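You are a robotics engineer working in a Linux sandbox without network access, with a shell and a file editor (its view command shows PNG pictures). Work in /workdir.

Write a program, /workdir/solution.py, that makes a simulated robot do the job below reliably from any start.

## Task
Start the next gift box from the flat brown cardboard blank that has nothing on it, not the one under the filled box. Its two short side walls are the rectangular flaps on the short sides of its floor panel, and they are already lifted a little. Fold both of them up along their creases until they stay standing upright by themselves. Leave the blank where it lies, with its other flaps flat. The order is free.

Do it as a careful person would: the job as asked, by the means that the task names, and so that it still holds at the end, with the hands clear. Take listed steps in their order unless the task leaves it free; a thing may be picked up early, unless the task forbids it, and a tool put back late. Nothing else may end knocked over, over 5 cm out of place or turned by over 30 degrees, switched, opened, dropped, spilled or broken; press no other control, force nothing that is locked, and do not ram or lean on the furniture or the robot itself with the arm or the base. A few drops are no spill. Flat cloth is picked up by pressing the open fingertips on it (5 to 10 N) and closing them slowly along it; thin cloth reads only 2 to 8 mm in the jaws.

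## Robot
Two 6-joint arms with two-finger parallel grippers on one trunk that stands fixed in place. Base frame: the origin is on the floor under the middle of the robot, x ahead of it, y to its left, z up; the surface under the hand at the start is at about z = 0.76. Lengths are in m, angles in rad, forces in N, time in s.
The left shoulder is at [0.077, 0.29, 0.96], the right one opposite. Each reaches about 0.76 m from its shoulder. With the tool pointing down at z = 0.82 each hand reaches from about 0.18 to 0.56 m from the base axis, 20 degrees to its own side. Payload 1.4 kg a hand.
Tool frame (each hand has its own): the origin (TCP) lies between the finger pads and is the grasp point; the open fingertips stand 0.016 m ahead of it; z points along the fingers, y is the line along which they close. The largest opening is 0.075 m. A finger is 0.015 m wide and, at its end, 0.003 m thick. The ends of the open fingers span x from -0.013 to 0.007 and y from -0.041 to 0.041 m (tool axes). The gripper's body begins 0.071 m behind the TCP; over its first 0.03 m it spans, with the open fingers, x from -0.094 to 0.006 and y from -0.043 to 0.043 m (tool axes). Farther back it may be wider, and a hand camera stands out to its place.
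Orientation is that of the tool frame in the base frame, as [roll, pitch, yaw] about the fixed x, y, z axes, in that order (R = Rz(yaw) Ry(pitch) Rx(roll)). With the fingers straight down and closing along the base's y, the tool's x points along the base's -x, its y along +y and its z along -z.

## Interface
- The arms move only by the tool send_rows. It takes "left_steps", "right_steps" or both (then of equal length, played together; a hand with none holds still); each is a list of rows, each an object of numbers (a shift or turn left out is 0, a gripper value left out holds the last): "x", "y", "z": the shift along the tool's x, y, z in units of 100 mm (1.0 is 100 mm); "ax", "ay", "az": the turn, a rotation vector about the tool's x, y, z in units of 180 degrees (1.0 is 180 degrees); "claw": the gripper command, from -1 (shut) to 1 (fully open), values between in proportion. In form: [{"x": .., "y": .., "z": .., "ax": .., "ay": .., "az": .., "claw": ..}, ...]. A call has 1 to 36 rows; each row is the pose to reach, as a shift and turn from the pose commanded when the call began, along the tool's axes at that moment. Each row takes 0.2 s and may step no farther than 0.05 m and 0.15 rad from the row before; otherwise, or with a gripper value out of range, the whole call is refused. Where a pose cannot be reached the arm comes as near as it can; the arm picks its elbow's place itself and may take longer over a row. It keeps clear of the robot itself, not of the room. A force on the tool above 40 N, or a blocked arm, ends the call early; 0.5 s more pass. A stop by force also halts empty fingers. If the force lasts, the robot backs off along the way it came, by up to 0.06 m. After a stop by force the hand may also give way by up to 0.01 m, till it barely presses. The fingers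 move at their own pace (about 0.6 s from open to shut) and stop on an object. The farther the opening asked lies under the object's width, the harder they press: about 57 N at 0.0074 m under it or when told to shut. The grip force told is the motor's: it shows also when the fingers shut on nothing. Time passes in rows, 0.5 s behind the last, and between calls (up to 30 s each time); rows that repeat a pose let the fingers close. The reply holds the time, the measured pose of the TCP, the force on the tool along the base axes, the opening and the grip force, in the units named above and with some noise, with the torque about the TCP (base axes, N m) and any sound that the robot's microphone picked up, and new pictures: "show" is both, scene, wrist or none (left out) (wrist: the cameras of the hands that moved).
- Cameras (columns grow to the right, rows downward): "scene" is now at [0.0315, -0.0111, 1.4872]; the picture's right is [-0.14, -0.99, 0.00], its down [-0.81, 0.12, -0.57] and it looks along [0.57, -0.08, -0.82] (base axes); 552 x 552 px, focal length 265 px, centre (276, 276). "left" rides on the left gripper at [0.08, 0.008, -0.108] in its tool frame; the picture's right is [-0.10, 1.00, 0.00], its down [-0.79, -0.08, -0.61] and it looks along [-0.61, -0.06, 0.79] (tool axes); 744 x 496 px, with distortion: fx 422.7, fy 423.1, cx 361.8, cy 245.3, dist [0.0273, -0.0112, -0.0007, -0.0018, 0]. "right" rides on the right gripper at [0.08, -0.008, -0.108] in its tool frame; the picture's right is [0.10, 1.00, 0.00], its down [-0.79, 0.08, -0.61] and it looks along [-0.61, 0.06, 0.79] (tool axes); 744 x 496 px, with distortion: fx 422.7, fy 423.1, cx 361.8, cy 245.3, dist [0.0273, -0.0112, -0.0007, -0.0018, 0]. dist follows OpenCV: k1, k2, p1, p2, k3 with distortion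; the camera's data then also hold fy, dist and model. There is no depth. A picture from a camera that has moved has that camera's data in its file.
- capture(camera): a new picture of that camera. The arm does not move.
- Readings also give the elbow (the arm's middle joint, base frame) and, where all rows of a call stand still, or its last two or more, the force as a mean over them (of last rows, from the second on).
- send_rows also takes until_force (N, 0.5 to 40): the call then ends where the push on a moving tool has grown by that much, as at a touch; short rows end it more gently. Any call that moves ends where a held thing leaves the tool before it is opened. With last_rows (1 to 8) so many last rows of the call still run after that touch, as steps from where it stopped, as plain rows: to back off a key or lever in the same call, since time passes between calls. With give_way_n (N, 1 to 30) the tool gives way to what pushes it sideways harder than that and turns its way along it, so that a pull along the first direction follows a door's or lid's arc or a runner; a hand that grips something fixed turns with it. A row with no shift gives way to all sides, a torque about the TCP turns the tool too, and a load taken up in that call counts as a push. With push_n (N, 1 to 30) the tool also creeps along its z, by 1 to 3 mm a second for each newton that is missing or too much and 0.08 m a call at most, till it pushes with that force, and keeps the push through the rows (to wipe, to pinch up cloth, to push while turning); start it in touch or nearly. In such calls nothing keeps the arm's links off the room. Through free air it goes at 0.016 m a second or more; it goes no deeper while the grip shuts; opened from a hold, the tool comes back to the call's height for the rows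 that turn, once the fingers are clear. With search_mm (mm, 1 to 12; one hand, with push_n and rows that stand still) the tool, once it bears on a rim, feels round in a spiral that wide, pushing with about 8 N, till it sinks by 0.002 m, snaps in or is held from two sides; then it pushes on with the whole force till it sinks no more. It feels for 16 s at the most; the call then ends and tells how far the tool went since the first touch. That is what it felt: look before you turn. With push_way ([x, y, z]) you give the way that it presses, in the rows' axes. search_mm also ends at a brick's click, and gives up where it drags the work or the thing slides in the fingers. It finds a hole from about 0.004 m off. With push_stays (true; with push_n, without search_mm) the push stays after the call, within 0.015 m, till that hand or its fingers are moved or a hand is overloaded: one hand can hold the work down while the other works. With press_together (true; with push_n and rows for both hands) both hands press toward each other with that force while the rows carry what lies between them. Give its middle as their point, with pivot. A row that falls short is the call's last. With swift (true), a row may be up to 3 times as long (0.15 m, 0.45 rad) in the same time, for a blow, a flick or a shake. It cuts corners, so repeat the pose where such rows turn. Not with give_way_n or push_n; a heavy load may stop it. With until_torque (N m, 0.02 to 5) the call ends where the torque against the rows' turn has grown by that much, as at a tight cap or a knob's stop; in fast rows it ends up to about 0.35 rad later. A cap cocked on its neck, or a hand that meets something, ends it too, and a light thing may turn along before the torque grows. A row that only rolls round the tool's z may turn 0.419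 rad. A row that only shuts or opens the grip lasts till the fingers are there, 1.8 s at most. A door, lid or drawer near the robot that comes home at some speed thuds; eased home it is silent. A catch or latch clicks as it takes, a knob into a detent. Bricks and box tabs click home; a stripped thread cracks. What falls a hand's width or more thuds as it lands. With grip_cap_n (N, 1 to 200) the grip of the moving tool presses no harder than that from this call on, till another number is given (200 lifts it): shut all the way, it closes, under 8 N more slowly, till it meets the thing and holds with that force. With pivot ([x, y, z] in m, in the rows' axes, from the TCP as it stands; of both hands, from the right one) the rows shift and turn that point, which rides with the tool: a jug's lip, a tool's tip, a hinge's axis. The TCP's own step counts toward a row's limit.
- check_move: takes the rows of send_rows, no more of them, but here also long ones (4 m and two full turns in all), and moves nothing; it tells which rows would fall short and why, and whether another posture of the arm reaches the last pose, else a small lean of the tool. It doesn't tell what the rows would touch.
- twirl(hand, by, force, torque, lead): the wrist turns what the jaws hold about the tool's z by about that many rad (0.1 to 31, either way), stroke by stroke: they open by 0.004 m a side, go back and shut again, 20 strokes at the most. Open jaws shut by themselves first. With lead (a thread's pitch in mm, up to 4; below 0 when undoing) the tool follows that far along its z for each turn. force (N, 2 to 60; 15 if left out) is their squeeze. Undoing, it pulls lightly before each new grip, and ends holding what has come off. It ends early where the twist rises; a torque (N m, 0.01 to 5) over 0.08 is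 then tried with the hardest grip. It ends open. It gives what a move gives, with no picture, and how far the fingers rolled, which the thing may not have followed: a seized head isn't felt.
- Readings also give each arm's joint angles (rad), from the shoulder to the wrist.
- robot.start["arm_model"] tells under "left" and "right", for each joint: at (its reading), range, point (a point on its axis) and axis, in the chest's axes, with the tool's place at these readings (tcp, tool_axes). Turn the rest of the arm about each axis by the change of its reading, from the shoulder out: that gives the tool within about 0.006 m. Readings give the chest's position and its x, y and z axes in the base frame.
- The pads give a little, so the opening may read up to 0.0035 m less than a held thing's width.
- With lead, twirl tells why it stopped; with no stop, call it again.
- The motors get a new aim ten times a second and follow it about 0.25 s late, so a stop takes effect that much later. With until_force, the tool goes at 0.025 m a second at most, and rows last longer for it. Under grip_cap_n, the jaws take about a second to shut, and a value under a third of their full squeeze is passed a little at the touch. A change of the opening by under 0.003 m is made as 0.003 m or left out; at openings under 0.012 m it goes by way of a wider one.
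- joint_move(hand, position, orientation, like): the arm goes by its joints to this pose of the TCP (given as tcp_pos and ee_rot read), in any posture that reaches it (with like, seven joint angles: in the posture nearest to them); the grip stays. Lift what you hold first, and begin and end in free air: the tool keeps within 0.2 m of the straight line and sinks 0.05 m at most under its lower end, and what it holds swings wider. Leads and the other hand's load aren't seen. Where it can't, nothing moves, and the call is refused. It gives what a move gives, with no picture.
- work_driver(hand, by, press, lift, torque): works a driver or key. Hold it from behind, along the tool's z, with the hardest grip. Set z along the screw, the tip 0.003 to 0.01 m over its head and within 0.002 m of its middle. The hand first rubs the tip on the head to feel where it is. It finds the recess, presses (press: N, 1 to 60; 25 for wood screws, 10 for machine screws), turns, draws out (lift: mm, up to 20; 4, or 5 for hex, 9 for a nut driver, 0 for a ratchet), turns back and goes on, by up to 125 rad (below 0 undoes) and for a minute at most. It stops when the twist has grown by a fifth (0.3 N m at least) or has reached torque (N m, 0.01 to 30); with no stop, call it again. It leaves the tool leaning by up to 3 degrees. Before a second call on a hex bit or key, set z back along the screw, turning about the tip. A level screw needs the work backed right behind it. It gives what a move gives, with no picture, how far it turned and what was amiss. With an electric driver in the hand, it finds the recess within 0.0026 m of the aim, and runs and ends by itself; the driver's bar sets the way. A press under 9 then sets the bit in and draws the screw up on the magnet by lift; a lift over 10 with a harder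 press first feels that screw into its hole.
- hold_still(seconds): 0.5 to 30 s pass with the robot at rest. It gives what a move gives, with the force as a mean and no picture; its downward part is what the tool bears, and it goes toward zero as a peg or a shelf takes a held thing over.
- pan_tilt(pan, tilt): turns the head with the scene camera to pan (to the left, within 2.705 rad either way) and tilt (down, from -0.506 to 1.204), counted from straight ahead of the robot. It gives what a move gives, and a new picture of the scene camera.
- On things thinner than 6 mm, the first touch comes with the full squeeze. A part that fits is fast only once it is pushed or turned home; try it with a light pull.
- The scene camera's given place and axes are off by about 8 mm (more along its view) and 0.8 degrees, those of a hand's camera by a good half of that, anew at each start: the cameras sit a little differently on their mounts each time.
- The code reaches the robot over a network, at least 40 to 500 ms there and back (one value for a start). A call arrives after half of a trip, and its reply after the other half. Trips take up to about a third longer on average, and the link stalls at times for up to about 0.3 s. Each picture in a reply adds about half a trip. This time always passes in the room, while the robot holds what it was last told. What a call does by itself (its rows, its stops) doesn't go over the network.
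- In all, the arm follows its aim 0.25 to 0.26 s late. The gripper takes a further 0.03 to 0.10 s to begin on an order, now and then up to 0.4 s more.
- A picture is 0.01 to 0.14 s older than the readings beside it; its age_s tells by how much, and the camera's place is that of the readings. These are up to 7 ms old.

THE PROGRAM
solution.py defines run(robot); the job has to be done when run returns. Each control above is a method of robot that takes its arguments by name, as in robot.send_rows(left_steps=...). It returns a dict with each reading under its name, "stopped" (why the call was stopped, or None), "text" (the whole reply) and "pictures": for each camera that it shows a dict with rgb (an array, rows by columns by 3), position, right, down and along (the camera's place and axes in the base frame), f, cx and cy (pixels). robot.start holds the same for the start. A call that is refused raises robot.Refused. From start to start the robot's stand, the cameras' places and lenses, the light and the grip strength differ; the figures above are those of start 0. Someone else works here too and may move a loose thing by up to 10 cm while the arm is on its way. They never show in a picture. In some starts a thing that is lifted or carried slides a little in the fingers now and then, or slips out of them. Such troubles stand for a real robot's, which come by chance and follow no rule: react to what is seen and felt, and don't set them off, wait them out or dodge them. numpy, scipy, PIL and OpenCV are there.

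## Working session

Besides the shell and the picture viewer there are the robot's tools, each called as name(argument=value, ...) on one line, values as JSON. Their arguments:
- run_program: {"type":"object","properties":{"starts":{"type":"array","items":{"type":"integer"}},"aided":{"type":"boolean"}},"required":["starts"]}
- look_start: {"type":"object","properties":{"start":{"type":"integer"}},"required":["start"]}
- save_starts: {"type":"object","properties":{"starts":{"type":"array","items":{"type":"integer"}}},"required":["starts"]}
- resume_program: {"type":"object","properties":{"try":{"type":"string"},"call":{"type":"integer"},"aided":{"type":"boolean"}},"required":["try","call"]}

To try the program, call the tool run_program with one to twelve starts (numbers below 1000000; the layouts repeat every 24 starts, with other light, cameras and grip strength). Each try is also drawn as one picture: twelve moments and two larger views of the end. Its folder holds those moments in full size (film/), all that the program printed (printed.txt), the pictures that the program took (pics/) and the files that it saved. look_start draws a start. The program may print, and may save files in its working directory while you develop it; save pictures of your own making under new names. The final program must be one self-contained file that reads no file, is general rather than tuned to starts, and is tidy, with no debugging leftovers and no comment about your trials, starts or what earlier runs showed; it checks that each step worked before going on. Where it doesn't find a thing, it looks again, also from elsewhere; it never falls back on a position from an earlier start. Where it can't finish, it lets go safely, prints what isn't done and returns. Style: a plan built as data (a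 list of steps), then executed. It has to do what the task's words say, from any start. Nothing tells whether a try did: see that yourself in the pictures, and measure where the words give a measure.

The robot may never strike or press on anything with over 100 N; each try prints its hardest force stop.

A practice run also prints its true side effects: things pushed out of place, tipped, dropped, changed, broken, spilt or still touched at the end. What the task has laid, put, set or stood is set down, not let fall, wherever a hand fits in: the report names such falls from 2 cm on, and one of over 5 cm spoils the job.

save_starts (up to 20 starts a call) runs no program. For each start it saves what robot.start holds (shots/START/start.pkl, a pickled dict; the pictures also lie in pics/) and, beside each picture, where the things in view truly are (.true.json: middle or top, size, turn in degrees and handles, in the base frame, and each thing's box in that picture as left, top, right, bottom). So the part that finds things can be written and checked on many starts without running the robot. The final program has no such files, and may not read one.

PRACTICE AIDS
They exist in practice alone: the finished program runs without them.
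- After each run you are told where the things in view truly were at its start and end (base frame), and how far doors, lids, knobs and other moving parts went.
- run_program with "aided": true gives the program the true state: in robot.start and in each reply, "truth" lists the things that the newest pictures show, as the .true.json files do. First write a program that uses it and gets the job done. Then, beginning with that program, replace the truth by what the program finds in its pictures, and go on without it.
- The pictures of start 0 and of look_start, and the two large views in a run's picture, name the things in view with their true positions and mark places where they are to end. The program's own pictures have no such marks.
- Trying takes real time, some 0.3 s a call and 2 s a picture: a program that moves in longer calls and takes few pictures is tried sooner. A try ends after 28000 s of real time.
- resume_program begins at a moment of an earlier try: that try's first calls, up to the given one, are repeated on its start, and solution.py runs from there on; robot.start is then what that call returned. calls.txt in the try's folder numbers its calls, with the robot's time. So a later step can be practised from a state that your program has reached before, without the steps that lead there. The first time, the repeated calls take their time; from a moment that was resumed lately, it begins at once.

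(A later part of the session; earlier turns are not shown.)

View /workdir/runs/008_start0/film.png

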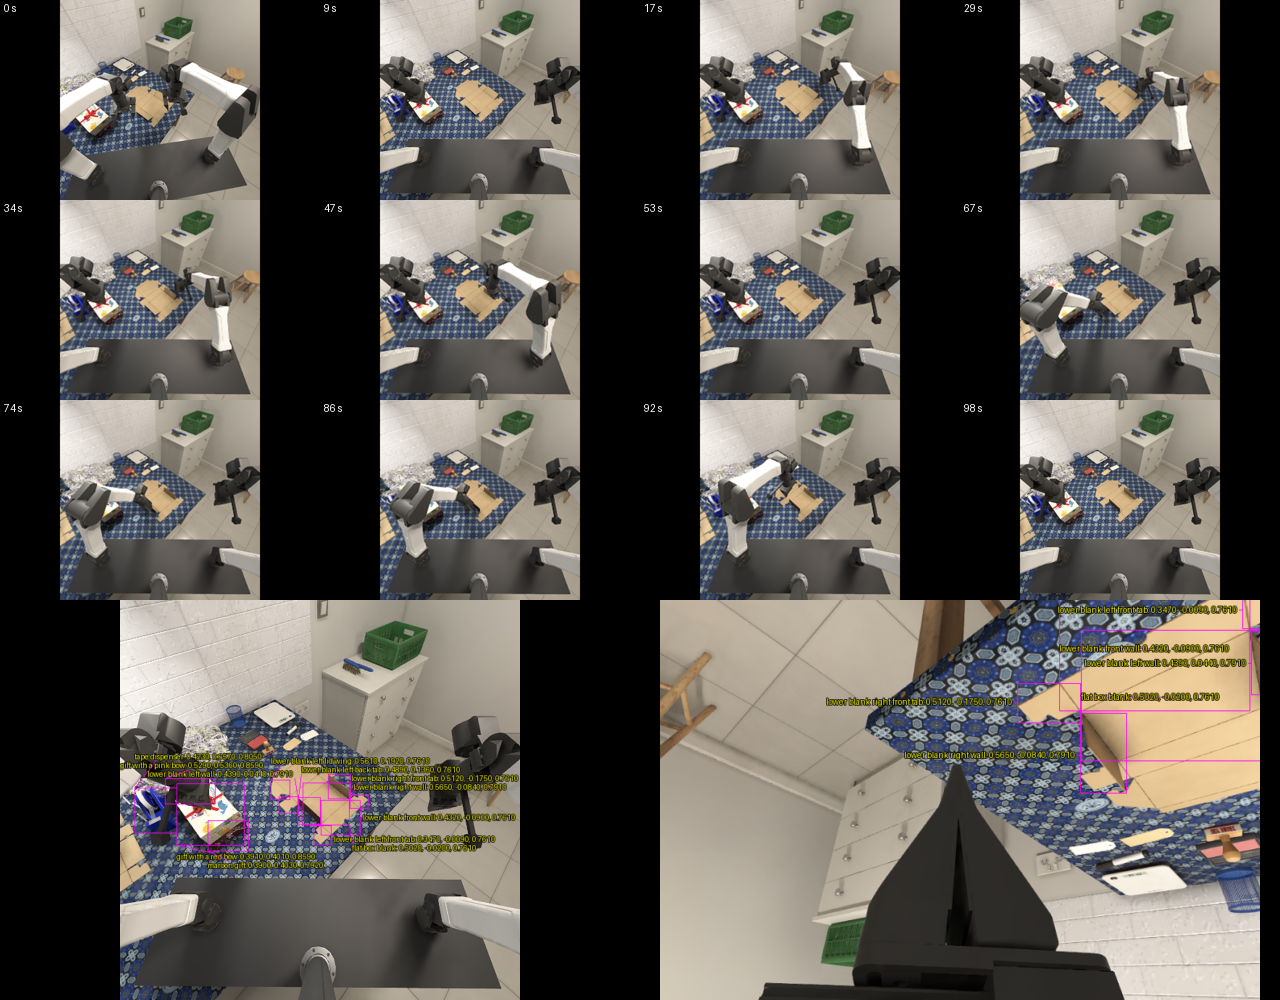

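run_program(starts=[1,2,3,9,16,22], aided=true)

```text
start 1: the program ran to its end; ended at 132 s after 69 calls; force stops 0; side effects: none; picture: runs/009_start1/film.png
truly, at the start (base frame, m): lower blank left wall middle [0.35, 0.131, 0.776], turned to 30.0 degrees (shut 90.0, open 0.0); lower blank right wall middle [0.513, -0.032, 0.776], turned to 30.0 degrees (shut 90.0, open 0.0); lower blank front wall middle [0.361, -0.021, 0.761], turned to 0.0 degrees (shut 90.0, open 0.0); lower blank left back tab middle [0.417, 0.206, 0.761], turned to 0.0 degrees (shut 90.0, open 0.0); lower blank right front tab middle [0.442, -0.106, 0.761], turned to -0.0 degrees (shut 90.0, open 0.0); lower blank left front tab middle [0.276, 0.06, 0.761], turned to 0.0 degrees (shut 90.0, open 0.0); flat box blank middle [0.431, 0.05, 0.761], turned -45.0 degrees; lower blank left lid wing middle [0.488, 0.262, 0.761], turned to 0.0 degrees (shut 90.0, open 0.0); lower blank back wall middle [0.502, 0.12, 0.761], turned to 0.0 degrees (shut 90.0, open 0.0); gift with a red bow middle [0.32, 0.472, 0.859], turned -44.0 degrees; lower blank lid middle [0.571, 0.19, 0.761], turned to -0.0 degrees (shut 90.0, open 0.0); maroon gift middle [0.319, 0.474, 0.792], turned -45.0 degrees; lower blank right back tab middle [0.588, 0.035, 0.761], turned to 0.0 degrees (shut 90.0, open 0.0); lower blank tuck flap middle [0.628, 0.246, 0.761], turned to -0.0 degrees (shut 90.0, open 0.0); lower blank right lid wing middle [0.643, 0.107, 0.761], turned to 0.0 degrees (shut 90.0, open 0.0); gift with a pink bow middle [0.458, 0.607, 0.859], turned -46.0 degrees
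truly, at the end (base frame, m): lower blank left wall middle [0.362, 0.125, 0.79], turned to 72.2 degrees (shut 90.0, open 0.0); lower blank right wall middle [0.492, -0.009, 0.791], turned to 92.3 degrees (shut 90.0, open 0.0); gift with a red bow middle [0.32, 0.472, 0.859], turned -44.0 degrees; maroon gift middle [0.319, 0.474, 0.792], turned -45.0 degrees; lower blank left back tab middle [0.418, 0.211, 0.761], turned to 0.0 degrees (shut 90.0, open 0.0); lower blank left lid wing middle [0.491, 0.265, 0.761], turned to 0.0 degrees (shut 90.0, open 0.0); lower blank right front tab middle [0.438, -0.101, 0.761], turned to 0.0 degrees (shut 90.0, open 0.0); lower blank left front tab middle [0.275, 0.067, 0.761], turned to 0.0 degrees (shut 90.0, open 0.0); lower blank back wall middle [0.502, 0.124, 0.761], turned to 0.0 degrees (shut 90.0, open 0.0); flat box blank middle [0.43, 0.054, 0.761], turned -46.0 degrees; gift with a pink bow middle [0.458, 0.607, 0.859], turned -46.0 degrees; lower blank front wall middle [0.359, -0.015, 0.761], turned to 0.0 degrees (shut 90.0, open 0.0); lower blank lid middle [0.573, 0.192, 0.761], turned to -0.0 degrees (shut 90.0, open 0.0); lower blank tuck flap middle [0.63, 0.248, 0.761], turned to 0.0 degrees (shut 90.0, open 0.0)
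truly, parts that move: lower blank left wall turns from 90 (shut) to 0 (open) degrees: 30 at the start, 29.8 to 72.2 on the way, 72.2 at the end; lower blank right wall turns from 90 (shut) to 0 (open) degrees: 30 at the start, 30 to 92.3 on the way, 92.3 at the end; lower blank front wall turns from 90 (shut) to 0 (open) degrees: 0 at the start, 0 to 0 on the way, 0 at the end; lower blank left back tab turns from 90 (shut) to 0 (open) degrees: 0 at the start, 0 to 0 on the way, 0 at the end; lower blank right front tab turns from 90 (shut) to 0 (open) degrees: -0 at the start, -0 to -0 on the way, 0 at the end; lower blank left front tab turns from 90 (shut) to 0 (open) degrees: 0 at the start, 0 to 0 on the way, 0 at the end; lower blank left lid wing turns from 90 (shut) to 0 (open) degrees: 0 at the start, 0 to 0 on the way, 0 at the end; lower blank back wall turns from 90 (shut) to 0 (open) degrees: 0 at the start, 0 to 0 on the way, 0 at the end
mera doesn't show the left wall
  #17 t=97  hits=405 0.62 ang=[29.3 94.1] sd=[11.5  2.2] d=6mm/1.5 TRUE L=72.2 R=92.3 [0.43, 0.054, 0.761] -46.0
  #18 t=98  hits=416 0.63 ang=[29.3 94.4] sd=[11.5  2. ] d=7mm/1.4 TRUE L=72.2 R=92.3 [0.43, 0.054, 0.761] -46.0
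  #19 t=100  hits=453 0.68 ang=[29.3 94.6] sd=[11.5  2. ] d=7mm/1.4 TRUE L=72.2 R=92.3 [0.43, 0.054, 0.761] -46.0
  #20 t=102  hits=440 0.66 ang=[29.3 93.7] sd=[11.5  2.1] d=8mm/1.3 TRUE L=72.2 R=92.3 [0.43, 0.054, 0.761] -46.0
  #21 t=104  hits=425 0.64 ang=[29.3 94. ] sd=[11.5  2. ] d=7mm/1.6 TRUE L=72.2 R=92.3 [0.43, 0.054, 0.761] -46.0
stand_up: the bare blank is not in sight
  #22 t=106  hits=408 0.62 ang=[29.3 94.3] sd=[11.5  2.1] d=6mm/1.5 TRUE L=72.2 R=92.3 [0.43, 0.054, 0.761] -46.0
  #23 t=108  hits=415 0.64 ang=[29.3 94.3] sd=[11.5  1.9] d=7mm/1.4 TRUE L=72.2 R=92.3 [0.43, 0.054, 0.761] -46.0
  #24 t=110  hits=439 0.66 ang=[29.3 94.8] sd=[11.5  2.2] d=8mm/1.4 TRUE L=72.2 R=92.3 [0.43, 0.054, 0.761] -46.0
  #25 t=112  hits=426 0.64 ang=[29.3 94.6] sd=[11.5  2. ] d=9mm/1.3 TRUE L=72.2 R=92.3 [0.43, 0.054, 0.761] -46.0
  #26 t=113  hits=437 0.66 ang=[29.3 94.1] sd=[11.5  1.9] d=6mm/1.6 TRUE L=72.2 R=92.3 [0.43, 0.054, 0.761] -46.0
stand_up: the bare blank is not in sight
  #27 t=115  hits=403 0.61 ang=[29.3 95.2] sd=[11.5  2. ] d=6mm/1.5 TRUE L=72.2 R=92.3 [0.43, 0.054, 0.761] -46.0
  #28 t=117  hits=444 0.67 ang=[29.3 94.5] sd=[11.5  1.9] d=6mm/1.4 TRUE L=72.2 R=92.3 [0.43, 0.054, 0.761] -46.0
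  #29 t=119  hits=427 0.64 ang=[29.3 94.2] sd=[11.5  2. ] d=8mm/1.4 TRUE L=72.2 R=92.3 [0.43, 0.054, 0.761] -46.0
  #30 t=120  hits=437 0.66 ang=[29.3 94.5] sd=[11.5  1.7] d=10mm/1.3 TRUE L=72.2 R=92.3 [0.43, 0.054, 0.761] -46.0
  #31 t=122  hits=420 0.63 ang=[29.3 94.4] sd=[11.5  2. ] d=7mm/1.6 TRUE L=72.2 R=92.3 [0.43, 0.054, 0.761] -46.0
stand_up: the bare blank is not in sight
  #32 t=124  hits=430 0.65 ang=[29.3 95.3] sd=[11.5  1.9] d=6mm/1.5 TRUE L=72.2 R=92.3 [0.43, 0.054, 0.761] -46.0
  #33 t=126  hits=425 0.65 ang=[29.3 94.3] sd=[11.5  1.9] d=7mm/1.4 TRUE L=72.2 R=92.3 [0.43, 0.054, 0.761] -46.0
  #34 t=128  hits=449 0.67 ang=[29.3 94. ] sd=[11.5  2.1] d=8mm/1.4 TRUE L=72.2 R=92.3 [0.43, 0.054, 0.761] -46.0
  #35 t=130  hits=435 0.66 ang=[29.3 94.4] sd=[11.5  2. ] d=10mm/1.3 TRUE L=72.2 R=92.3 [0.43, 0.054, 0.761] -46.0
  #36 t=132  hits=425 0.64 ang=[29.3 94.4] sd=[11.5  2. ] d=7mm/1.6 TRUE L=72.2 R=92.3 [0.43, 0.054, 0.761] -46.0
stand_up: the bare blank is not in sight
Not done: stand_up left

start 2: the program ran to its end; ended at 93 s after 54 calls; force stops 0; side effects: none; picture: runs/009_start2/film.png
truly, at the start (base frame, m): lower blank left wall middle [0.385, 0.096, 0.776], turned to 30.0 degrees (shut 90.0, open 0.0); lower blank right wall middle [0.548, -0.067, 0.776], turned to 30.0 degrees (shut 90.0, open 0.0); lower blank left back tab middle [0.452, 0.17, 0.761], turned to 0.0 degrees (shut 90.0, open 0.0); lower blank left front tab middle [0.311, 0.025, 0.761], turned to 0.0 degrees (shut 90.0, open 0.0); lower blank left lid wing middle [0.524, 0.226, 0.761], turned to 0.0 degrees (shut 90.0, open 0.0); flat box blank middle [0.467, 0.014, 0.761], turned -45.0 degrees; lower blank back wall middle [0.537, 0.085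, 0.761], turned to 0.0 degrees (shut 90.0, open 0.0); gift with a red bow middle [0.356, 0.436, 0.859], turned -44.0 degrees; lower blank front wall middle [0.396, -0.056, 0.761], turned to 0.0 degrees (shut 90.0, open 0.0); lower blank lid middle [0.607, 0.154, 0.761], turned to -0.0 degrees (shut 90.0, open 0.0); maroon gift middle [0.355, 0.438, 0.792], turned -45.0 degrees; lower blank right front tab middle [0.477, -0.141, 0.761], turned to -0.0 degrees (shut 90.0, open 0.0); lower blank tuck flap middle [0.663, 0.211, 0.761], turned to -0.0 degrees (shut 90.0, open 0.0); lower blank right back tab middle [0.623, -0.001, 0.761], turned to 0.0 degrees (shut 90.0, open 0.0); lower blank right lid wing middle [0.679, 0.071, 0.761], turned to 0.0 degrees (shut 90.0, open 0.0); gift with a pink bow middle [0.494, 0.571, 0.859], turned -46.0 degrees
truly, at the end (base frame, m): lower blank left wall middle [0.404, 0.08, 0.791], turned to 89.5 degrees (shut 90.0, open 0.0); lower blank right wall middle [0.529, -0.048, 0.791], turned to 90.4 degrees (shut 90.0, open 0.0); gift with a red bow middle [0.356, 0.436, 0.859], turned -44.0 degrees; maroon gift middle [0.355, 0.438, 0.792], turned -45.0 degrees; lower blank left back tab middle [0.454, 0.172, 0.761], turned to 0.0 degrees (shut 90.0, open 0.0); lower blank left lid wing middle [0.526, 0.227, 0.761], turned to 0.0 degrees (shut 90.0, open 0.0); lower blank right front tab middle [0.476, -0.14, 0.761], turned to 0.0 degrees (shut 90.0, open 0.0); gift with a pink bow middle [0.494, 0.571, 0.859], turned -46.0 degrees; lower blank front wall middle [0.396, -0.054, 0.761], turned to 0.0 degrees (shut 90.0, open 0.0); lower blank left front tab middle [0.312, 0.028, 0.761], turned to 0.0 degrees (shut 90.0, open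 0.0); lower blank back wall middle [0.538, 0.085, 0.761], turned to 0.0 degrees (shut 90.0, open 0.0); flat box blank middle [0.467, 0.016, 0.761], turned -46.0 degrees; lower blank lid middle [0.608, 0.154, 0.761], turned to -0.0 degrees (shut 90.0, open 0.0)
truly, parts that move: lower blank left wall turns from 90 (shut) to 0 (open) degrees: 30 at the start, 29.9 to 89.5 on the way, 89.5 at the end; lower blank right wall turns from 90 (shut) to 0 (open) degrees: 30 at the start, 30 to 90.4 on the way, 90.4 at the end; lower blank left back tab turns from 90 (shut) to 0 (open) degrees: 0 at the start, 0 to 0 on the way, 0 at the end; lower blank left front tab turns from 90 (shut) to 0 (open) degrees: 0 at the start, 0 to 0 on the way, 0 at the end; lower blank left lid wing turns from 90 (shut) to 0 (open) degrees: 0 at the start, 0 to 0 on the way, 0 at the end; lower blank back wall turns from 90 (shut) to 0 (open) degrees: 0 at the start, 0 to 0 on the way, 0 at the end; lower blank front wall turns from 90 (shut) to 0 (open) degrees: 0 at the start, 0 to 0 on the way, 0 at the end; lower blank lid turns from 90 (shut) to 0 (open) degrees: -0 at the start, -0 to -0 on the way, -0 at the end
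0.0 R=30.0 [0.467, 0.014, 0.761] -45.0 tip=[165.5 -41.   15.8] readz=19
  #5 t=31 r hits=251 0.91 ang=[29.8 66.4] sd=[0.7 0.7] d=6mm/0.7 TRUE L=29.9 R=66.5 [0.464, 0.017, 0.761] -46.0 tip=[110.  -37.6  38.9] readz=43
  #6 t=34 r hits=259 0.92 ang=[29.7 77.2] sd=[0.6 0.7] d=0mm/0.1 TRUE L=29.9 R=77.4 [0.464, 0.017, 0.761] -46.0 tip=[ 99.  -38.1  39.3] readz=44
  #7 t=36 r hits=265 0.93 ang=[29.7 85.3] sd=[0.6 0.6] d=0mm/0.1 TRUE L=29.9 R=85.6 [0.464, 0.017, 0.761] -46.0 tip=[ 92.6 -38.2  38.4] readz=43
  #8 t=38 r hits=271 0.93 ang=[29.7 88. ] sd=[0.6 0.6] d=0mm/0.0 TRUE L=29.9 R=88.3 [0.464, 0.017, 0.761] -46.0 tip=[ 90.5 -38.4  38.6] readz=43
  #9 t=40 r hits=273 0.93 ang=[29.6 90.1] sd=[0.6 0.6] d=0mm/0.0 TRUE L=29.9 R=90.4 [0.464, 0.017, 0.761] -46.0 tip=[ 89.  -38.2  38.6] readz=43
  #10 t=46 l+r hits=449 0.96 ang=[30.3 88.8] sd=[1.6 0.5] d=5mm/0.2 TRUE L=29.9 R=90.4 [0.464, 0.017, 0.761] -46.0 tip=[  10.1 -104.6  161.1] readz=170
  stroke left left out=True along=-0.02 lean=25 tilt=0 x=[ 0. -1. -0.] 0.0s
  mount [-0.6  2.3 -0.2]
  #11 t=56 l+r hits=523 0.96 ang=[29.8 88.3] sd=[0.5 1.6] d=11mm/5.6 TRUE L=29.9 R=90.4 [0.464, 0.017, 0.761] -46.0 tip=[-115.5   10.   168.8] readz=173
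  stroke left left out=True along=-0.02 lean=25 tilt=0 x=[ 0. -1. -0.] 0.0s
  #12 t=60 l hits=278 0.87 ang=[29.4 87.1] sd=[0.6 2.1] d=11mm/4.3 TRUE L=29.9 R=90.4 [0.464, 0.017, 0.761] -46.0 tip=[-162.1  -18.8   96.6] readz=102
  #13 t=63 l hits=267 0.90 ang=[29.4 86.5] sd=[0.4 4.1] d=1mm/0.2 TRUE L=29.9 R=90.4 [0.464, 0.017, 0.761] -46.0 tip=[-161.1  -17.9   47.2] readz=53
  #14 t=65 l hits=278 0.95 ang=[29.5 88.3] sd=[ 0.3 11.5] d=0mm/0.1 TRUE L=29.9 R=90.4 [0.464, 0.017, 0.761] -46.0 tip=[-164.5  -19.5   11.6] readz=18
  #15 t=74 l hits=185 0.79 ang=[70.8 88.3] sd=[1.  1.9] d=4mm/0.5 TRUE L=70.6 R=90.4 [0.467, 0.016, 0.761] -46.0 tip=[-107.2  -16.7   42.8] readz=50
  #16 t=76 l hits=191 0.82 ang=[80.4 88. ] sd=[1.3 1.8] d=1mm/0.1 TRUE L=80.4 R=90.4 [0.467, 0.016, 0.761] -46.0 tip=[-97.9 -17.2  43.4] readz=50
  #17 t=78 l hits=188 0.82 ang=[87.  87.6] sd=[1.5 1.6] d=0mm/0.0 TRUE L=87.1 R=90.4 [0.467, 0.016, 0.761] -46.0 tip=[-92.6 -17.4  43.1] readz=50
  #18 t=80 l hits=190 0.82 ang=[89.6 87.8] sd=[1.7 1.5] d=1mm/0.1 TRUE L=89.5 R=90.4 [0.467, 0.016, 0.761] -46.0 tip=[-90.2 -17.2  42.7] readz=50
  #19 t=88 l+r hits=551 0.96 ang=[88.2 87.2] sd=[0.5 3.3] d=6mm/4.9 TRUE L=89.5 R=90.4 [0.467, 0.016, 0.761] -46.0 tip=[-148.3    4.3  173. ] readz=179
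Both side walls stand upright.

start 3: the program ran to its end; ended at 104 s after 58 calls; force stops 0; side effects: none; picture: runs/009_start3/film.png
truly, at the start (base frame, m): lower blank left wall middle [0.42, 0.061, 0.776], turned to 30.0 degrees (shut 90.0, open 0.0); lower blank right wall middle [0.584, -0.103, 0.776], turned to 30.0 degrees (shut 90.0, open 0.0); gift with a red bow middle [0.391, 0.401, 0.859], turned -44.0 degrees; piece of tape middle [0.379, 0.623, 0.836], turned -52.0 degrees; maroon gift middle [0.39, 0.403, 0.792], turned -45.0 degrees; gift with a pink bow middle [0.529, 0.536, 0.859], turned -46.0 degrees; tape dispenser middle [0.423, 0.657, 0.805], turned -52.0 degrees; tape roll middle [0.453, 0.68, 0.838], turned to -0.0 degrees (shut 0.0, open 360.0); gift with a pink knot middle [0.527, 0.537, 0.792], turned -44.0 degrees; upper blank right wall middle [0.275, 0.715, 0.761], turned to 0.0 degrees (shut 90.0, open 0.0); stray paper strip middle [0.418, 0.745, 0.76], its own corners [[0.433, 0.775, 0.76], [0.399, 0.717, 0.76], [0.403, 0.715, 0.76], [0.438, 0.773, 0.76]], 100% lying open; lower blank front wall middle [0.432, -0.091, 0.761], turned to 0.0 degrees (shut 90.0, open 0.0); lower blank left front tab middle [0.347, -0.011, 0.761], turned to 0.0 degrees (shut 90.0, open 0.0); upper blank right back tab middle [0.347, 0.784, 0.761], turned to 0.0 degrees (shut 90.0, open 0.0); handful of shredded paper middle [0.254, 0.806, 0.8], turned -45.0 degrees; handful of shredded paper middle [0.536, 0.741, 0.78], turned -47.0 degrees
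truly, at the end (base frame, m): lower blank left wall middle [0.442, 0.039, 0.791], turned to 90.1 degrees (shut 90.0, open 0.0); lower blank right wall middle [0.57, -0.086, 0.791], turned to 90.4 degrees (shut 90.0, open 0.0); gift with a red bow middle [0.391, 0.401, 0.859], turned -44.0 degrees; maroon gift middle [0.39, 0.403, 0.792], turned -45.0 degrees; lower blank front wall middle [0.437, -0.095, 0.761], turned to 0.0 degrees (shut 90.0, open 0.0); lower blank right front tab middle [0.518, -0.179, 0.761], turned to 0.0 degrees (shut 90.0, open 0.0); gift with a pink bow middle [0.529, 0.536, 0.859], turned -46.0 degrees; lower blank left back tab middle [0.49, 0.132, 0.761], turned to 0.0 degrees (shut 90.0, open 0.0); lower blank left lid wing middle [0.561, 0.189, 0.761], turned to 0.0 degrees (shut 90.0, open 0.0); lower blank left front tab middle [0.351, -0.015, 0.761], turned to 0.0 degrees (shut 90.0, open 0.0); flat box blank middle [0.506, -0.024, 0.761], turned -44.0 degrees; tape dispenser middle [0.423, 0.657, 0.805], turned -52.0 degrees
truly, parts that move: lower blank left wall turns from 90 (shut) to 0 (open) degrees: 30 at the start, 29.9 to 90.1 on the way, 90.1 at the end; lower blank right wall turns from 90 (shut) to 0 (open) degrees: 30 at the start, 30 to 90.4 on the way, 90.4 at the end; tape roll turns from 0 (shut) to 360 (open) degrees: -0 at the start, -0 to -0 on the way, -0 at the end; upper blank right wall turns from 90 (shut) to 0 (open) degrees: 0 at the start, 0 to 0 on the way, 0 at the end; lower blank front wall turns from 90 (shut) to 0 (open) degrees: 0 at the start, 0 to 0.1 on the way, 0 at the end; lower blank left front tab turns from 90 (shut) to 0 (open) degrees: 0 at the start, 0 to 0 on the way, 0 at the end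; upper blank right back tab turns from 90 (shut) to 0 (open) degrees: 0 at the start, 0 to 0 on the way, 0 at the end; lower blank right front tab turns from 90 (shut) to 0 (open) degrees: -0 at the start, -0 to -0 on the way, 0 at the end
30.0 R=30.0 [0.502, -0.021, 0.761] -45.0 tip=[166.8 -37.4  24.2] readz=32
  #5 t=35 r hits=264 0.85 ang=[29.5 64.2] sd=[0.7 0.9] d=9mm/0.5 TRUE L=29.9 R=65.2 [0.5, -0.019, 0.761] -46.0 tip=[114.6 -40.8  40.6] readz=49
  #6 t=38 r hits=269 0.85 ang=[29.4 75.3] sd=[0.6 0.8] d=1mm/0.2 TRUE L=29.9 R=76.0 [0.5, -0.019, 0.761] -46.0 tip=[102.9 -40.8  40.5] readz=49
  #7 t=41 r hits=286 0.87 ang=[29.3 86.8] sd=[0.6 0.6] d=0mm/0.2 TRUE L=29.9 R=87.4 [0.5, -0.019, 0.761] -46.0 tip=[ 94.5 -41.8  40. ] readz=48
  #8 t=42 r hits=293 0.89 ang=[29.2 88.3] sd=[0.6 0.6] d=0mm/0.0 TRUE L=29.9 R=88.9 [0.5, -0.019, 0.761] -46.0 tip=[ 93.4 -40.9  40.1] readz=48
  #9 t=44 r hits=289 0.87 ang=[29.2 89.6] sd=[0.6 0.6] d=0mm/0.0 TRUE L=29.9 R=90.2 [0.5, -0.019, 0.761] -46.0 tip=[ 92.5 -41.1  40.1] readz=48
  #10 t=51 l+r hits=450 0.96 ang=[30.7 89.1] sd=[1.8 0.6] d=9mm/2.8 TRUE L=29.9 R=90.4 [0.5, -0.019, 0.761] -46.0 tip=[ -12.2 -116.6  171.9] readz=174
  stroke left left out=True along=-0.02 lean=25 tilt=0 x=[ 0. -1. -0.] 0.0s
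  mount [-0.5 -1.1 -0.3]
  #11 t=60 l+r hits=549 0.96 ang=[29.7 88.7] sd=[0.4 1.4] d=16mm/6.1 TRUE L=29.9 R=90.4 [0.5, -0.019, 0.761] -46.0 tip=[-158.4    3.8  169.9] readz=174
  stroke left left out=True along=-0.02 lean=25 tilt=0 x=[ 0. -1. -0.] 0.0s
  #12 t=65 l hits=313 0.91 ang=[29.5 88.4] sd=[0.6 1.8] d=4mm/1.3 TRUE L=29.9 R=90.4 [0.5, -0.019, 0.761] -46.0 tip=[-161.6  -15.1   98. ] readz=101
  #13 t=68 l hits=275 0.89 ang=[29.4 87.7] sd=[0.5 2.5] d=2mm/0.1 TRUE L=29.9 R=90.4 [0.5, -0.019, 0.761] -46.0 tip=[-162.5  -15.4   52. ] readz=55
  #14 t=74 l hits=275 0.94 ang=[29.4 88.7] sd=[ 0.3 11.5] d=1mm/0.1 TRUE L=29.9 R=90.4 [0.5, -0.019, 0.761] -46.0 tip=[-169.9  -22.4    6.7] readz=10
  #15 t=82 l hits=219 0.86 ang=[64.9 88.4] sd=[0.5 2.1] d=10mm/1.2 TRUE L=65.6 R=90.4 [0.506, -0.024, 0.761] -44.0 tip=[-112.8  -17.8   41.7] readz=45
  #16 t=85 l hits=210 0.85 ang=[75.3 87.9] sd=[0.8 1.6] d=1mm/0.1 TRUE L=75.9 R=90.4 [0.506, -0.024, 0.761] -44.0 tip=[-102.3  -18.5   42.7] readz=45
  #17 t=87 l hits=213 0.86 ang=[84.7 87.7] sd=[0.9 1.5] d=0mm/0.1 TRUE L=85.4 R=90.4 [0.506, -0.024, 0.761] -44.0 tip=[-94.4 -18.8  43.2] readz=46
  #18 t=89 l hits=207 0.84 ang=[89.4 88.2] sd=[1.3 1.5] d=0mm/0.1 TRUE L=90.1 R=90.4 [0.506, -0.024, 0.761] -44.0 tip=[-90.5 -18.7  41.8] readz=45
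  #19 t=98 l+r hits=553 0.95 ang=[89.  88.1] sd=[0.4 1.6] d=9mm/0.9 TRUE L=90.1 R=90.4 [0.506, -0.024, 0.761] -44.0 tip=[-148.9    1.7  171.6] readz=175
Both side walls stand upright.

start 9: the program ran to its end; ended at 99 s after 54 calls; force stops 0; side effects: none; picture: runs/009_start9/film.png
truly, at the start (base frame, m): lower blank left wall middle [0.35, 0.131, 0.776], turned to 30.0 degrees (shut 90.0, open 0.0); lower blank right wall middle [0.513, -0.032, 0.776], turned to 30.0 degrees (shut 90.0, open 0.0); lower blank left back tab middle [0.417, 0.206, 0.761], turned to 0.0 degrees (shut 90.0, open 0.0); lower blank front wall middle [0.361, -0.021, 0.761], turned to 0.0 degrees (shut 90.0, open 0.0); lower blank left front tab middle [0.276, 0.06, 0.761], turned to 0.0 degrees (shut 90.0, open 0.0); flat box blank middle [0.431, 0.05, 0.761], turned -45.0 degrees; lower blank back wall middle [0.502, 0.12, 0.761], turned to 0.0 degrees (shut 90.0, open 0.0); lower blank left lid wing middle [0.488, 0.262, 0.761], turned to 0.0 degrees (shut 90.0, open 0.0); lower blank right front tab middle [0.442, -0.106, 0.761], turned to -0.0 degrees (shut 90.0, open 0.0); lower blank lid middle [0.571, 0.19, 0.761], turned to -0.0 degrees (shut 90.0, open 0.0); lower blank right back tab middle [0.588, 0.035, 0.761], turned to 0.0 degrees (shut 90.0, open 0.0); gift with a red bow middle [0.32, 0.472, 0.859], turned -44.0 degrees; lower blank tuck flap middle [0.628, 0.246, 0.761], turned to -0.0 degrees (shut 90.0, open 0.0); lower blank right lid wing middle [0.643, 0.107, 0.761], turned to 0.0 degrees (shut 90.0, open 0.0); maroon gift middle [0.319, 0.474, 0.792], turned -45.0 degrees
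truly, at the end (base frame, m): lower blank left wall middle [0.348, 0.136, 0.776], turned to 29.9 degrees (shut 90.0, open 0.0); lower blank right wall middle [0.491, -0.012, 0.791], turned to 89.8 degrees (shut 90.0, open 0.0); lower blank left back tab middle [0.416, 0.209, 0.761], turned to 0.0 degrees (shut 90.0, open 0.0); flat box blank middle [0.428, 0.053, 0.761], turned -46.0 degrees; lower blank back wall middle [0.5, 0.122, 0.761], turned to 0.0 degrees (shut 90.0, open 0.0); lower blank left front tab middle [0.273, 0.066, 0.761], turned to 0.0 degrees (shut 90.0, open 0.0); lower blank front wall middle [0.357, -0.017, 0.761], turned to 0.0 degrees (shut 90.0, open 0.0); lower blank left lid wing middle [0.489, 0.264, 0.761], turned to 0.0 degrees (shut 90.0, open 0.0); lower blank lid middle [0.57, 0.191, 0.761], turned to -0.0 degrees (shut 90.0, open 0.0); lower blank right back tab middle [0.585, 0.036, 0.761], turned to 0.0 degrees (shut 90.0, open 0.0); lower blank right front tab middle [0.437, -0.103, 0.761], turned to 0.0 degrees (shut 90.0, open 0.0); lower blank right lid wing middle [0.641, 0.107, 0.761], turned to 0.0 degrees (shut 90.0, open 0.0); lower blank tuck flap middle [0.628, 0.246, 0.761], turned to 0.0 degrees (shut 90.0, open 0.0); gift with a red bow middle [0.32, 0.472, 0.859], turned -44.0 degrees; maroon gift middle [0.319, 0.474, 0.792], turned -45.0 degrees; rubber stamp middle [0.739, 0.343, 0.797], turned -53.0 degrees
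truly, parts that move: lower blank left wall turns from 90 (shut) to 0 (open) degrees: 30 at the start, 29.9 to 30 on the way, 29.9 at the end; lower blank right wall turns from 90 (shut) to 0 (open) degrees: 30 at the start, 30 to 89.8 on the way, 89.8 at the end; lower blank left back tab turns from 90 (shut) to 0 (open) degrees: 0 at the start, 0 to 0 on the way, 0 at the end; lower blank front wall turns from 90 (shut) to 0 (open) degrees: 0 at the start, 0 to 0 on the way, 0 at the end; lower blank left front tab turns from 90 (shut) to 0 (open) degrees: 0 at the start, 0 to 0 on the way, 0 at the end; lower blank back wall turns from 90 (shut) to 0 (open) degrees: 0 at the start, 0 to 0 on the way, 0 at the end; lower blank left lid wing turns from 90 (shut) to 0 (open) degrees: 0 at the start, 0 to 0 on the way, 0 at the end; lower blank right front tab turns from 90 (shut) to 0 (open) degrees: -0 at the start, -0 to -0 on the way, 0 at the end
sd=[0.6 0.8] d=0mm/0.0 TRUE L=29.9 R=88.3 [0.428, 0.053, 0.761] -46.0 tip=[ 92.9 -20.8  40.2] readz=42
  #8 t=39 r hits=283 0.90 ang=[29.  88.3] sd=[0.6 0.8] d=0mm/0.0 TRUE L=29.9 R=89.5 [0.428, 0.053, 0.761] -46.0 tip=[ 92.  -20.6  40.5] readz=42
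  #9 t=41 r hits=282 0.90 ang=[28.9 88.8] sd=[0.6 0.8] d=0mm/0.0 TRUE L=29.9 R=89.8 [0.428, 0.053, 0.761] -46.0 tip=[ 91.8 -20.8  40.1] readz=42
  #10 t=48 l+r hits=477 0.96 ang=[29.9 88.5] sd=[1.6 0.5] d=4mm/0.5 TRUE L=29.9 R=89.8 [0.428, 0.053, 0.761] -46.0 tip=[  11.9 -116.9  165.9] readz=170
  stroke left left out=True along=-0.02 lean=25 tilt=0 x=[ 0. -1. -0.] 0.0s
  mount [-2.5 -0.8 -1.5]
  #11 t=57 l+r hits=520 0.97 ang=[25.1 87.7] sd=[9.9 1.4] d=6mm/2.5 TRUE L=29.9 R=89.8 [0.428, 0.053, 0.761] -46.0 tip=[-98.5  11.4 179.2] readz=172
stand_up: the left wall can't be measured
  #12 t=64  hits=444 0.70 ang=[28.3 92.4] sd=[3.  2.3] d=17mm/1.9 TRUE L=29.9 R=89.8 [0.428, 0.053, 0.761] -46.0
  stroke left left out=True along=-0.02 lean=25 tilt=0 x=[ 0. -1. -0.] 0.0s
  #13 t=67 l+r hits=513 0.97 ang=[24.6 87.8] sd=[10.6  1.3] d=6mm/2.8 TRUE L=29.9 R=89.8 [0.428, 0.053, 0.761] -46.0 tip=[-94.3  11.9 177.6] readz=171
stand_up: the left wall can't be measured
  #14 t=74  hits=448 0.71 ang=[28.1 92.3] sd=[3.  2.2] d=17mm/1.8 TRUE L=29.9 R=89.8 [0.428, 0.053, 0.761] -46.0
  stroke left left out=True along=-0.02 lean=25 tilt=0 x=[ 0. -1. -0.] 0.0s
  #15 t=77 l+r hits=516 0.98 ang=[30.7 87.7] sd=[10.9  1.4] d=6mm/2.8 TRUE L=29.9 R=89.8 [0.428, 0.053, 0.761] -46.0 tip=[-96.8  10.1 179.3] readz=172
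stand_up: the left wall can't be measured
  #16 t=83  hits=452 0.72 ang=[28.4 92.2] sd=[3.  2.3] d=17mm/1.8 TRUE L=29.9 R=89.8 [0.428, 0.053, 0.761] -46.0
  stroke left left out=True along=-0.02 lean=25 tilt=0 x=[ 0. -1. -0.] 0.0s
  #17 t=87 l+r hits=520 0.97 ang=[27.3 87.8] sd=[8.2 1.4] d=6mm/2.8 TRUE L=29.9 R=89.8 [0.428, 0.053, 0.761] -46.0 tip=[-97.6  10.7 176.7] readz=170
stand_up: the left wall can't be measured
  #18 t=93  hits=441 0.70 ang=[28.3 91.8] sd=[3.  2.3] d=16mm/1.8 TRUE L=29.9 R=89.8 [0.428, 0.053, 0.761] -46.0
  #19 t=95  hits=468 0.76 ang=[28.1 91.2] sd=[3.  2.2] d=15mm/1.8 TRUE L=29.9 R=89.8 [0.428, 0.053, 0.761] -46.0
  stroke left left out=True along=-0.02 lean=25 tilt=0 x=[ 0. -1. -0.] 0.0s
  #20 t=98 l+r hits=514 0.97 ang=[27.3 87.8] sd=[10.1  1.2] d=8mm/2.8 TRUE L=29.9 R=89.8 [0.428, 0.053, 0.761] -46.0 tip=[-98.4  16.5 178.2] readz=171
stand_up: the left wall can't be measured
Not done: stand_up left

start 16: the program ran to its end; ended at 96 s after 55 calls; force stops 0; side effects: none; picture: runs/009_start16/film.png
truly, at the start (base frame, m): lower blank left wall middle [0.385, 0.096, 0.776], turned to 30.0 degrees (shut 90.0, open 0.0); lower blank right wall middle [0.548, -0.067, 0.776], turned to 30.0 degrees (shut 90.0, open 0.0); lower blank left front tab middle [0.311, 0.025, 0.761], turned to 0.0 degrees (shut 90.0, open 0.0); lower blank left back tab middle [0.452, 0.171, 0.761], turned to 0.0 degrees (shut 90.0, open 0.0); lower blank front wall middle [0.396, -0.056, 0.761], turned to 0.0 degrees (shut 90.0, open 0.0); flat box blank middle [0.467, 0.014, 0.761], turned -45.0 degrees; lower blank back wall middle [0.537, 0.085, 0.761], turned to 0.0 degrees (shut 90.0, open 0.0); lower blank left lid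 wing middle [0.524, 0.226, 0.761], turned to 0.0 degrees (shut 90.0, open 0.0); lower blank right front tab middle [0.477, -0.141, 0.761], turned to -0.0 degrees (shut 90.0, open 0.0); gift with a red bow middle [0.355, 0.436, 0.859], turned -44.0 degrees; lower blank lid middle [0.607, 0.154, 0.761], turned to -0.0 degrees (shut 90.0, open 0.0); maroon gift middle [0.355, 0.439, 0.792], turned -45.0 degrees; lower blank right back tab middle [0.623, 0.0, 0.761], turned to 0.0 degrees (shut 90.0, open 0.0); lower blank tuck flap middle [0.663, 0.211, 0.761], turned to -0.0 degrees (shut 90.0, open 0.0); lower blank right lid wing middle [0.679, 0.072, 0.761], turned to 0.0 degrees (shut 90.0, open 0.0)
truly, at the end (base frame, m): lower blank left wall middle [0.405, 0.076, 0.791], turned to 91.5 degrees (shut 90.0, open 0.0); lower blank right wall middle [0.531, -0.049, 0.791], turned to 92.5 degrees (shut 90.0, open 0.0); gift with a red bow middle [0.355, 0.436, 0.859], turned -44.0 degrees; maroon gift middle [0.355, 0.439, 0.792], turned -45.0 degrees; lower blank left back tab middle [0.453, 0.169, 0.761], turned to 0.0 degrees (shut 90.0, open 0.0); lower blank left lid wing middle [0.525, 0.225, 0.761], turned to 0.0 degrees (shut 90.0, open 0.0); lower blank right front tab middle [0.479, -0.142, 0.761], turned to 0.0 degrees (shut 90.0, open 0.0); gift with a pink bow middle [0.493, 0.572, 0.859], turned -46.0 degrees; lower blank front wall middle [0.398, -0.057, 0.761], turned to 0.0 degrees (shut 90.0, open 0.0); lower blank left front tab middle [0.313, 0.023, 0.761], turned to 0.0 degrees (shut 90.0, open 0.0); lower blank back wall middle [0.539, 0.084, 0.761], turned to 0.0 degrees (shut 90.0, open 0.0); flat box blank middle [0.468, 0.013, 0.761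], turned -45.0 degrees; lower blank lid middle [0.608, 0.153, 0.761], turned to -0.0 degrees (shut 90.0, open 0.0)
truly, parts that move: lower blank left wall turns from 90 (shut) to 0 (open) degrees: 30 at the start, 29.9 to 91.5 on the way, 91.5 at the end; lower blank right wall turns from 90 (shut) to 0 (open) degrees: 30 at the start, 30 to 92.5 on the way, 92.5 at the end; lower blank left front tab turns from 90 (shut) to 0 (open) degrees: 0 at the start, 0 to 0 on the way, 0 at the end; lower blank left back tab turns from 90 (shut) to 0 (open) degrees: 0 at the start, 0 to 0 on the way, 0 at the end; lower blank front wall turns from 90 (shut) to 0 (open) degrees: 0 at the start, 0 to 0 on the way, 0 at the end; lower blank back wall turns from 90 (shut) to 0 (open) degrees: 0 at the start, 0 to 0 on the way, 0 at the end; lower blank left lid wing turns from 90 (shut) to 0 (open) degrees: 0 at the start, 0 to 0 on the way, 0 at the end; lower blank right front tab turns from 90 (shut) to 0 (open) degrees: -0 at the start, -0 to -0 on the way, 0 at the end
 R=30.0 [0.467, 0.014, 0.761] -45.0 tip=[165.9 -16.3  48.4] readz=48
  #4 t=23 r hits=234 0.77 ang=[31.1 29.5] sd=[11.5  0.4] d=3mm/0.1 TRUE L=30.0 R=30.0 [0.467, 0.014, 0.761] -45.0 tip=[162.1 -18.3  10.6] readz=11
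  #5 t=32 r hits=267 0.85 ang=[29.2 66.9] sd=[0.8 0.8] d=8mm/0.5 TRUE L=29.9 R=68.7 [0.465, 0.016, 0.761] -46.0 tip=[113.1 -24.4  43.1] readz=43
  #6 t=34 r hits=267 0.85 ang=[29.1 76.1] sd=[0.7 0.9] d=1mm/0.0 TRUE L=29.9 R=78.2 [0.465, 0.016, 0.761] -46.0 tip=[103.7 -23.7  42.9] readz=42
  #7 t=37 r hits=279 0.86 ang=[28.7 87.6] sd=[0.7 0.8] d=1mm/0.2 TRUE L=29.9 R=89.3 [0.464, 0.016, 0.761] -46.0 tip=[ 95.4 -25.4  43.5] readz=43
  #8 t=38 r hits=284 0.86 ang=[28.6 90.9] sd=[0.6 0.9] d=0mm/0.1 TRUE L=29.9 R=92.4 [0.464, 0.016, 0.761] -46.0 tip=[ 93.1 -24.8  43.7] readz=42
  #9 t=45 l+r hits=456 0.96 ang=[30.9 90.9] sd=[1.7 0.7] d=4mm/1.2 TRUE L=29.9 R=92.5 [0.464, 0.016, 0.761] -46.0 tip=[  -2.3 -119.7  171.1] readz=164
  stroke left left out=True along=-0.02 lean=25 tilt=0 x=[ 0. -1. -0.] 0.0s
  mount [ 0.7 -0.5  0.4]
  #10 t=54 l+r hits=496 0.99 ang=[29.6 91.2] sd=[0.6 0.9] d=7mm/2.8 TRUE L=29.9 R=92.5 [0.464, 0.016, 0.761] -46.0 tip=[-105.8   29.3  172.8] readz=173
  stroke left left out=True along=-0.02 lean=25 tilt=0 x=[ 0. -1. -0.] 0.0s
  #11 t=59 l hits=298 0.96 ang=[29.4 91.2] sd=[0.5 1.7] d=10mm/2.3 TRUE L=29.9 R=92.5 [0.464, 0.016, 0.761] -46.0 tip=[-163.8  -21.2   96.6] readz=100
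  #12 t=62 l hits=273 0.86 ang=[29.3 89.8] sd=[0.4 1.8] d=1mm/0.1 TRUE L=29.9 R=92.5 [0.464, 0.016, 0.761] -46.0 tip=[-162.4  -21.1   50.9] readz=53
  #13 t=67 l hits=283 0.93 ang=[29.4 91.2] sd=[ 0.3 11.5] d=0mm/0.1 TRUE L=29.9 R=92.5 [0.464, 0.016, 0.761] -46.0 tip=[-166.8  -20.4   11.2] readz=14
  #14 t=75 l hits=216 0.84 ang=[66.7 90.3] sd=[0.5 1.5] d=8mm/0.4 TRUE L=67.7 R=92.5 [0.468, 0.013, 0.761] -45.0 tip=[-111.7  -16.5   42.7] readz=45
  #15 t=78 l hits=212 0.82 ang=[78.8 89.8] sd=[0.7 1.5] d=0mm/0.1 TRUE L=80.0 R=92.5 [0.468, 0.013, 0.761] -45.0 tip=[-100.2  -17.1   43.8] readz=46
  #16 t=80 l hits=208 0.81 ang=[86.5 89.9] sd=[0.8 1.4] d=0mm/0.1 TRUE L=87.8 R=92.5 [0.468, 0.013, 0.761] -45.0 tip=[-94.1 -16.9  44.1] readz=46
  #17 t=82 l hits=208 0.80 ang=[90.  90.1] sd=[0.9 1.3] d=0mm/0.1 TRUE L=91.4 R=92.5 [0.468, 0.013, 0.761] -45.0 tip=[-91.3 -17.2  44. ] readz=46
  #18 t=91 l+r hits=574 0.97 ang=[90.1 91.7] sd=[0.4 1.5] d=8mm/2.3 TRUE L=91.5 R=92.5 [0.468, 0.013, 0.761] -45.0 tip=[-149.6    8.2  174.7] readz=175
Both side walls stand upright.

start 22: the program ran to its end; ended at 60 s after 28 calls; force stops 1, the hardest at 40 N; side effects: none; picture: runs/009_start22/film.png
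truly, at the start (base frame, m): lower blank left wall middle [0.385, 0.096, 0.776], turned to 30.0 degrees (shut 90.0, open 0.0); lower blank right wall middle [0.548, -0.067, 0.776], turned to 30.0 degrees (shut 90.0, open 0.0); lower blank front wall middle [0.396, -0.056, 0.761], turned to 0.0 degrees (shut 90.0, open 0.0); lower blank right front tab middle [0.477, -0.141, 0.761], turned to -0.0 degrees (shut 90.0, open 0.0); lower blank left back tab middle [0.452, 0.17, 0.761], turned to 0.0 degrees (shut 90.0, open 0.0); lower blank left front tab middle [0.311, 0.025, 0.761], turned to 0.0 degrees (shut 90.0, open 0.0); flat box blank middle [0.467, 0.014, 0.761], turned -45.0 degrees; gift with a red bow middle [0.356, 0.436, 0.859], turned -44.0 degrees; lower blank left lid wing middle [0.524, 0.226, 0.761], turned to 0.0 degrees (shut 90.0, open 0.0); maroon gift middle [0.355, 0.438, 0.792], turned -45.0 degrees; lower blank back wall middle [0.537, 0.085, 0.761], turned to 0.0 degrees (shut 90.0, open 0.0); lower blank right back tab middle [0.623, -0.001, 0.761], turned to 0.0 degrees (shut 90.0, open 0.0); lower blank lid middle [0.607, 0.154, 0.761], turned to -0.0 degrees (shut 90.0, open 0.0); lower blank tuck flap middle [0.663, 0.211, 0.761], turned to -0.0 degrees (shut 90.0, open 0.0); lower blank right lid wing middle [0.679, 0.071, 0.761], turned to 0.0 degrees (shut 90.0, open 0.0); gift with a pink bow middle [0.494, 0.571, 0.859], turned -46.0 degrees
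truly, at the end (base frame, m): lower blank left wall middle [0.385, 0.096, 0.776], turned to 30.0 degrees (shut 90.0, open 0.0); lower blank right wall middle [0.549, -0.068, 0.773], turned to 23.3 degrees (shut 90.0, open 0.0); lower blank right front tab middle [0.477, -0.141, 0.761], turned to 0.0 degrees (shut 90.0, open 0.0); lower blank right back tab middle [0.623, -0.001, 0.761], turned to 0.0 degrees (shut 90.0, open 0.0); flat box blank middle [0.467, 0.014, 0.761], turned -45.0 degrees; lower blank front wall middle [0.396, -0.056, 0.761], turned to 0.0 degrees (shut 90.0, open 0.0); lower blank back wall middle [0.537, 0.085, 0.761], turned to 0.0 degrees (shut 90.0, open 0.0); gift with a red bow middle [0.356, 0.436, 0.859], turned -44.0 degrees; lower blank right lid wing middle [0.679, 0.071, 0.761], turned to 0.0 degrees (shut 90.0, open 0.0); lower blank left front tab middle [0.311, 0.025, 0.761], turned to 0.0 degrees (shut 90.0, open 0.0); maroon gift middle [0.355, 0.438, 0.792], turned -45.0 degrees; lower blank lid middle [0.607, 0.154, 0.761], turned to -0.0 degrees (shut 90.0, open 0.0); lower blank left back tab middle [0.452, 0.17, 0.761], turned to 0.0 degrees (shut 90.0, open 0.0); lower blank left lid wing middle [0.524, 0.226, 0.761], turned to 0.0 degrees (shut 90.0, open 0.0); lower blank tuck flap middle [0.663, 0.211, 0.761], turned to 0.0 degrees (shut 90.0, open 0.0); gift with a pink bow middle [0.494, 0.571, 0.859], turned -46.0 degrees
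truly, parts that move: lower blank left wall turns from 90 (shut) to 0 (open) degrees: 30 at the start, 30 to 30 on the way, 30 at the end; lower blank right wall turns from 90 (shut) to 0 (open) degrees: 30 at the start, 23.3 to 30 on the way, 23.3 at the end; lower blank front wall turns from 90 (shut) to 0 (open) degrees: 0 at the start, 0 to 0 on the way, 0 at the end; lower blank right front tab turns from 90 (shut) to 0 (open) degrees: -0 at the start, -0 to -0 on the way, 0 at the end; lower blank left back tab turns from 90 (shut) to 0 (open) degrees: 0 at the start, 0 to 0 on the way, 0 at the end; lower blank left front tab turns from 90 (shut) to 0 (open) degrees: 0 at the start, 0 to 0 on the way, 0 at the end; lower blank left lid wing turns from 90 (shut) to 0 (open) degrees: 0 at the start, 0 to 0 on the way, 0 at the end; lower blank back wall turns from 90 (shut) to 0 (open) degrees: 0 at the start, 0 to 0 on the way, 0 at the end
.761] -45.0
  stroke right right out=True along=-0.04 lean=25 tilt=30 x=[-0.2 -0.9 -0.4] 0.1s
  #7 t=41 l+r hits=415 0.99 ang=[30.4 29.5] sd=[1.8 1.8] d=10mm/4.8 TRUE L=30.0 R=30.0 [0.467, 0.014, 0.761] -45.0 tip=[   5.1 -108.2  170.2] readz=173
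  stroke right right out=True along=-0.04 lean=25 tilt=30 x=[-0.2 -0.9 -0.4] 0.2s
  #8 t=45 r hits=36 0.09 ang=[32.8 27. ] sd=[3.8 2.9] d=7mm/1.1 TRUE L=30.0 R=30.0 [0.467, 0.014, 0.761] -45.0 tip=[180.2 -18.  110.8] readz=113
stand_up: the right hand's camera doesn't show the blank where it was
  #9 t=50  hits=546 0.80 ang=[28.1 25.5] sd=[2.1 7.3] d=6mm/0.6 TRUE L=30.0 R=23.3 [0.467, 0.014, 0.761] -45.0
  stroke right right out=True along=-0.04 lean=25 tilt=30 x=[-0.2 -0.9 -0.4] 0.2s
  #10 t=54 l+r hits=417 0.99 ang=[30.4 22.5] sd=[1.8 1.9] d=10mm/4.8 TRUE L=30.0 R=23.3 [0.467, 0.014, 0.761] -45.0 tip=[   5.7 -107.3  169. ] readz=171
  stroke right right out=True along=-0.02 lean=25 tilt=35 x=[-0.2 -0.8 -0.5] 0.2s
  #11 t=58 r hits=61 0.16 ang=[29.8  4.5] sd=[2.4 6.5] d=15mm/1.7 TRUE L=30.0 R=23.3 [0.467, 0.014, 0.761] -45.0 tip=[167.1 -19.6 101.4] readz=104
stand_up: the right hand's camera doesn't show the blank where it was
   STOP time: 59.8
left_tcp_pos: [0.3082, 0.2991, 1.0371]
left_ee_rot: [3.138, 0.369, 3.14]
left_force: [1.0, 0.4, 0.2]
left_mean force: [1.03, -0.94, 1.09]
left_wrist_torque: [-0.01, -0.01, 0.03]
left_finger_gap: 0.0
left_gripper_force: 43.2
left_joint angles: [0.005, -0.237, 0.0, 1.806, 1.204, 1.576, 0.003]
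left_elbow: [0.0181, 0.3, 1.2169]
right_tcp_pos: [0.5634, -0.1099, 0.8631]
right_ee_rot: [2.627, 0.449, -2.621]
right_force: [7.8, 1.7, -0.6]
right_mean force: [-30.16, -3.65, -5.74]
right_wrist_torque: [0.0, 0.01, 0.01]
right_finger_gap: 0.0
right_gripper_force: 0.1
right_joint angles: [0.202, 1.199, 0.0, 0.499, 1.189, 0.944, -0.356]
right_elbow: [0.3202, -0.247, 1.0559]
right joints allow a turn about the tool's z of: [0.349, -1.745]
chest position: [0.0001, -0.0001, 0.9602]
chest axes: [[1.0, 0.0, 0.0], [0.0, 1.0, 0.0], [0.0, 0.0, 1.0]]
head pan, tilt: [0.002, 0.998]
stops so far: 1, the hardest at 40 N
stopped in row 5 (right hand): the force on the tool passed its limit at 40 N (the readings are from after the stop); the commanded pose is now the measured one
stand_up: the right arm stopped short (stopped in row 5 (right hand): the force on the tool passed its limit at 40 N (the readings are from after the stop); the commanded pose is now the measured one)
Not done: stand_up right
```

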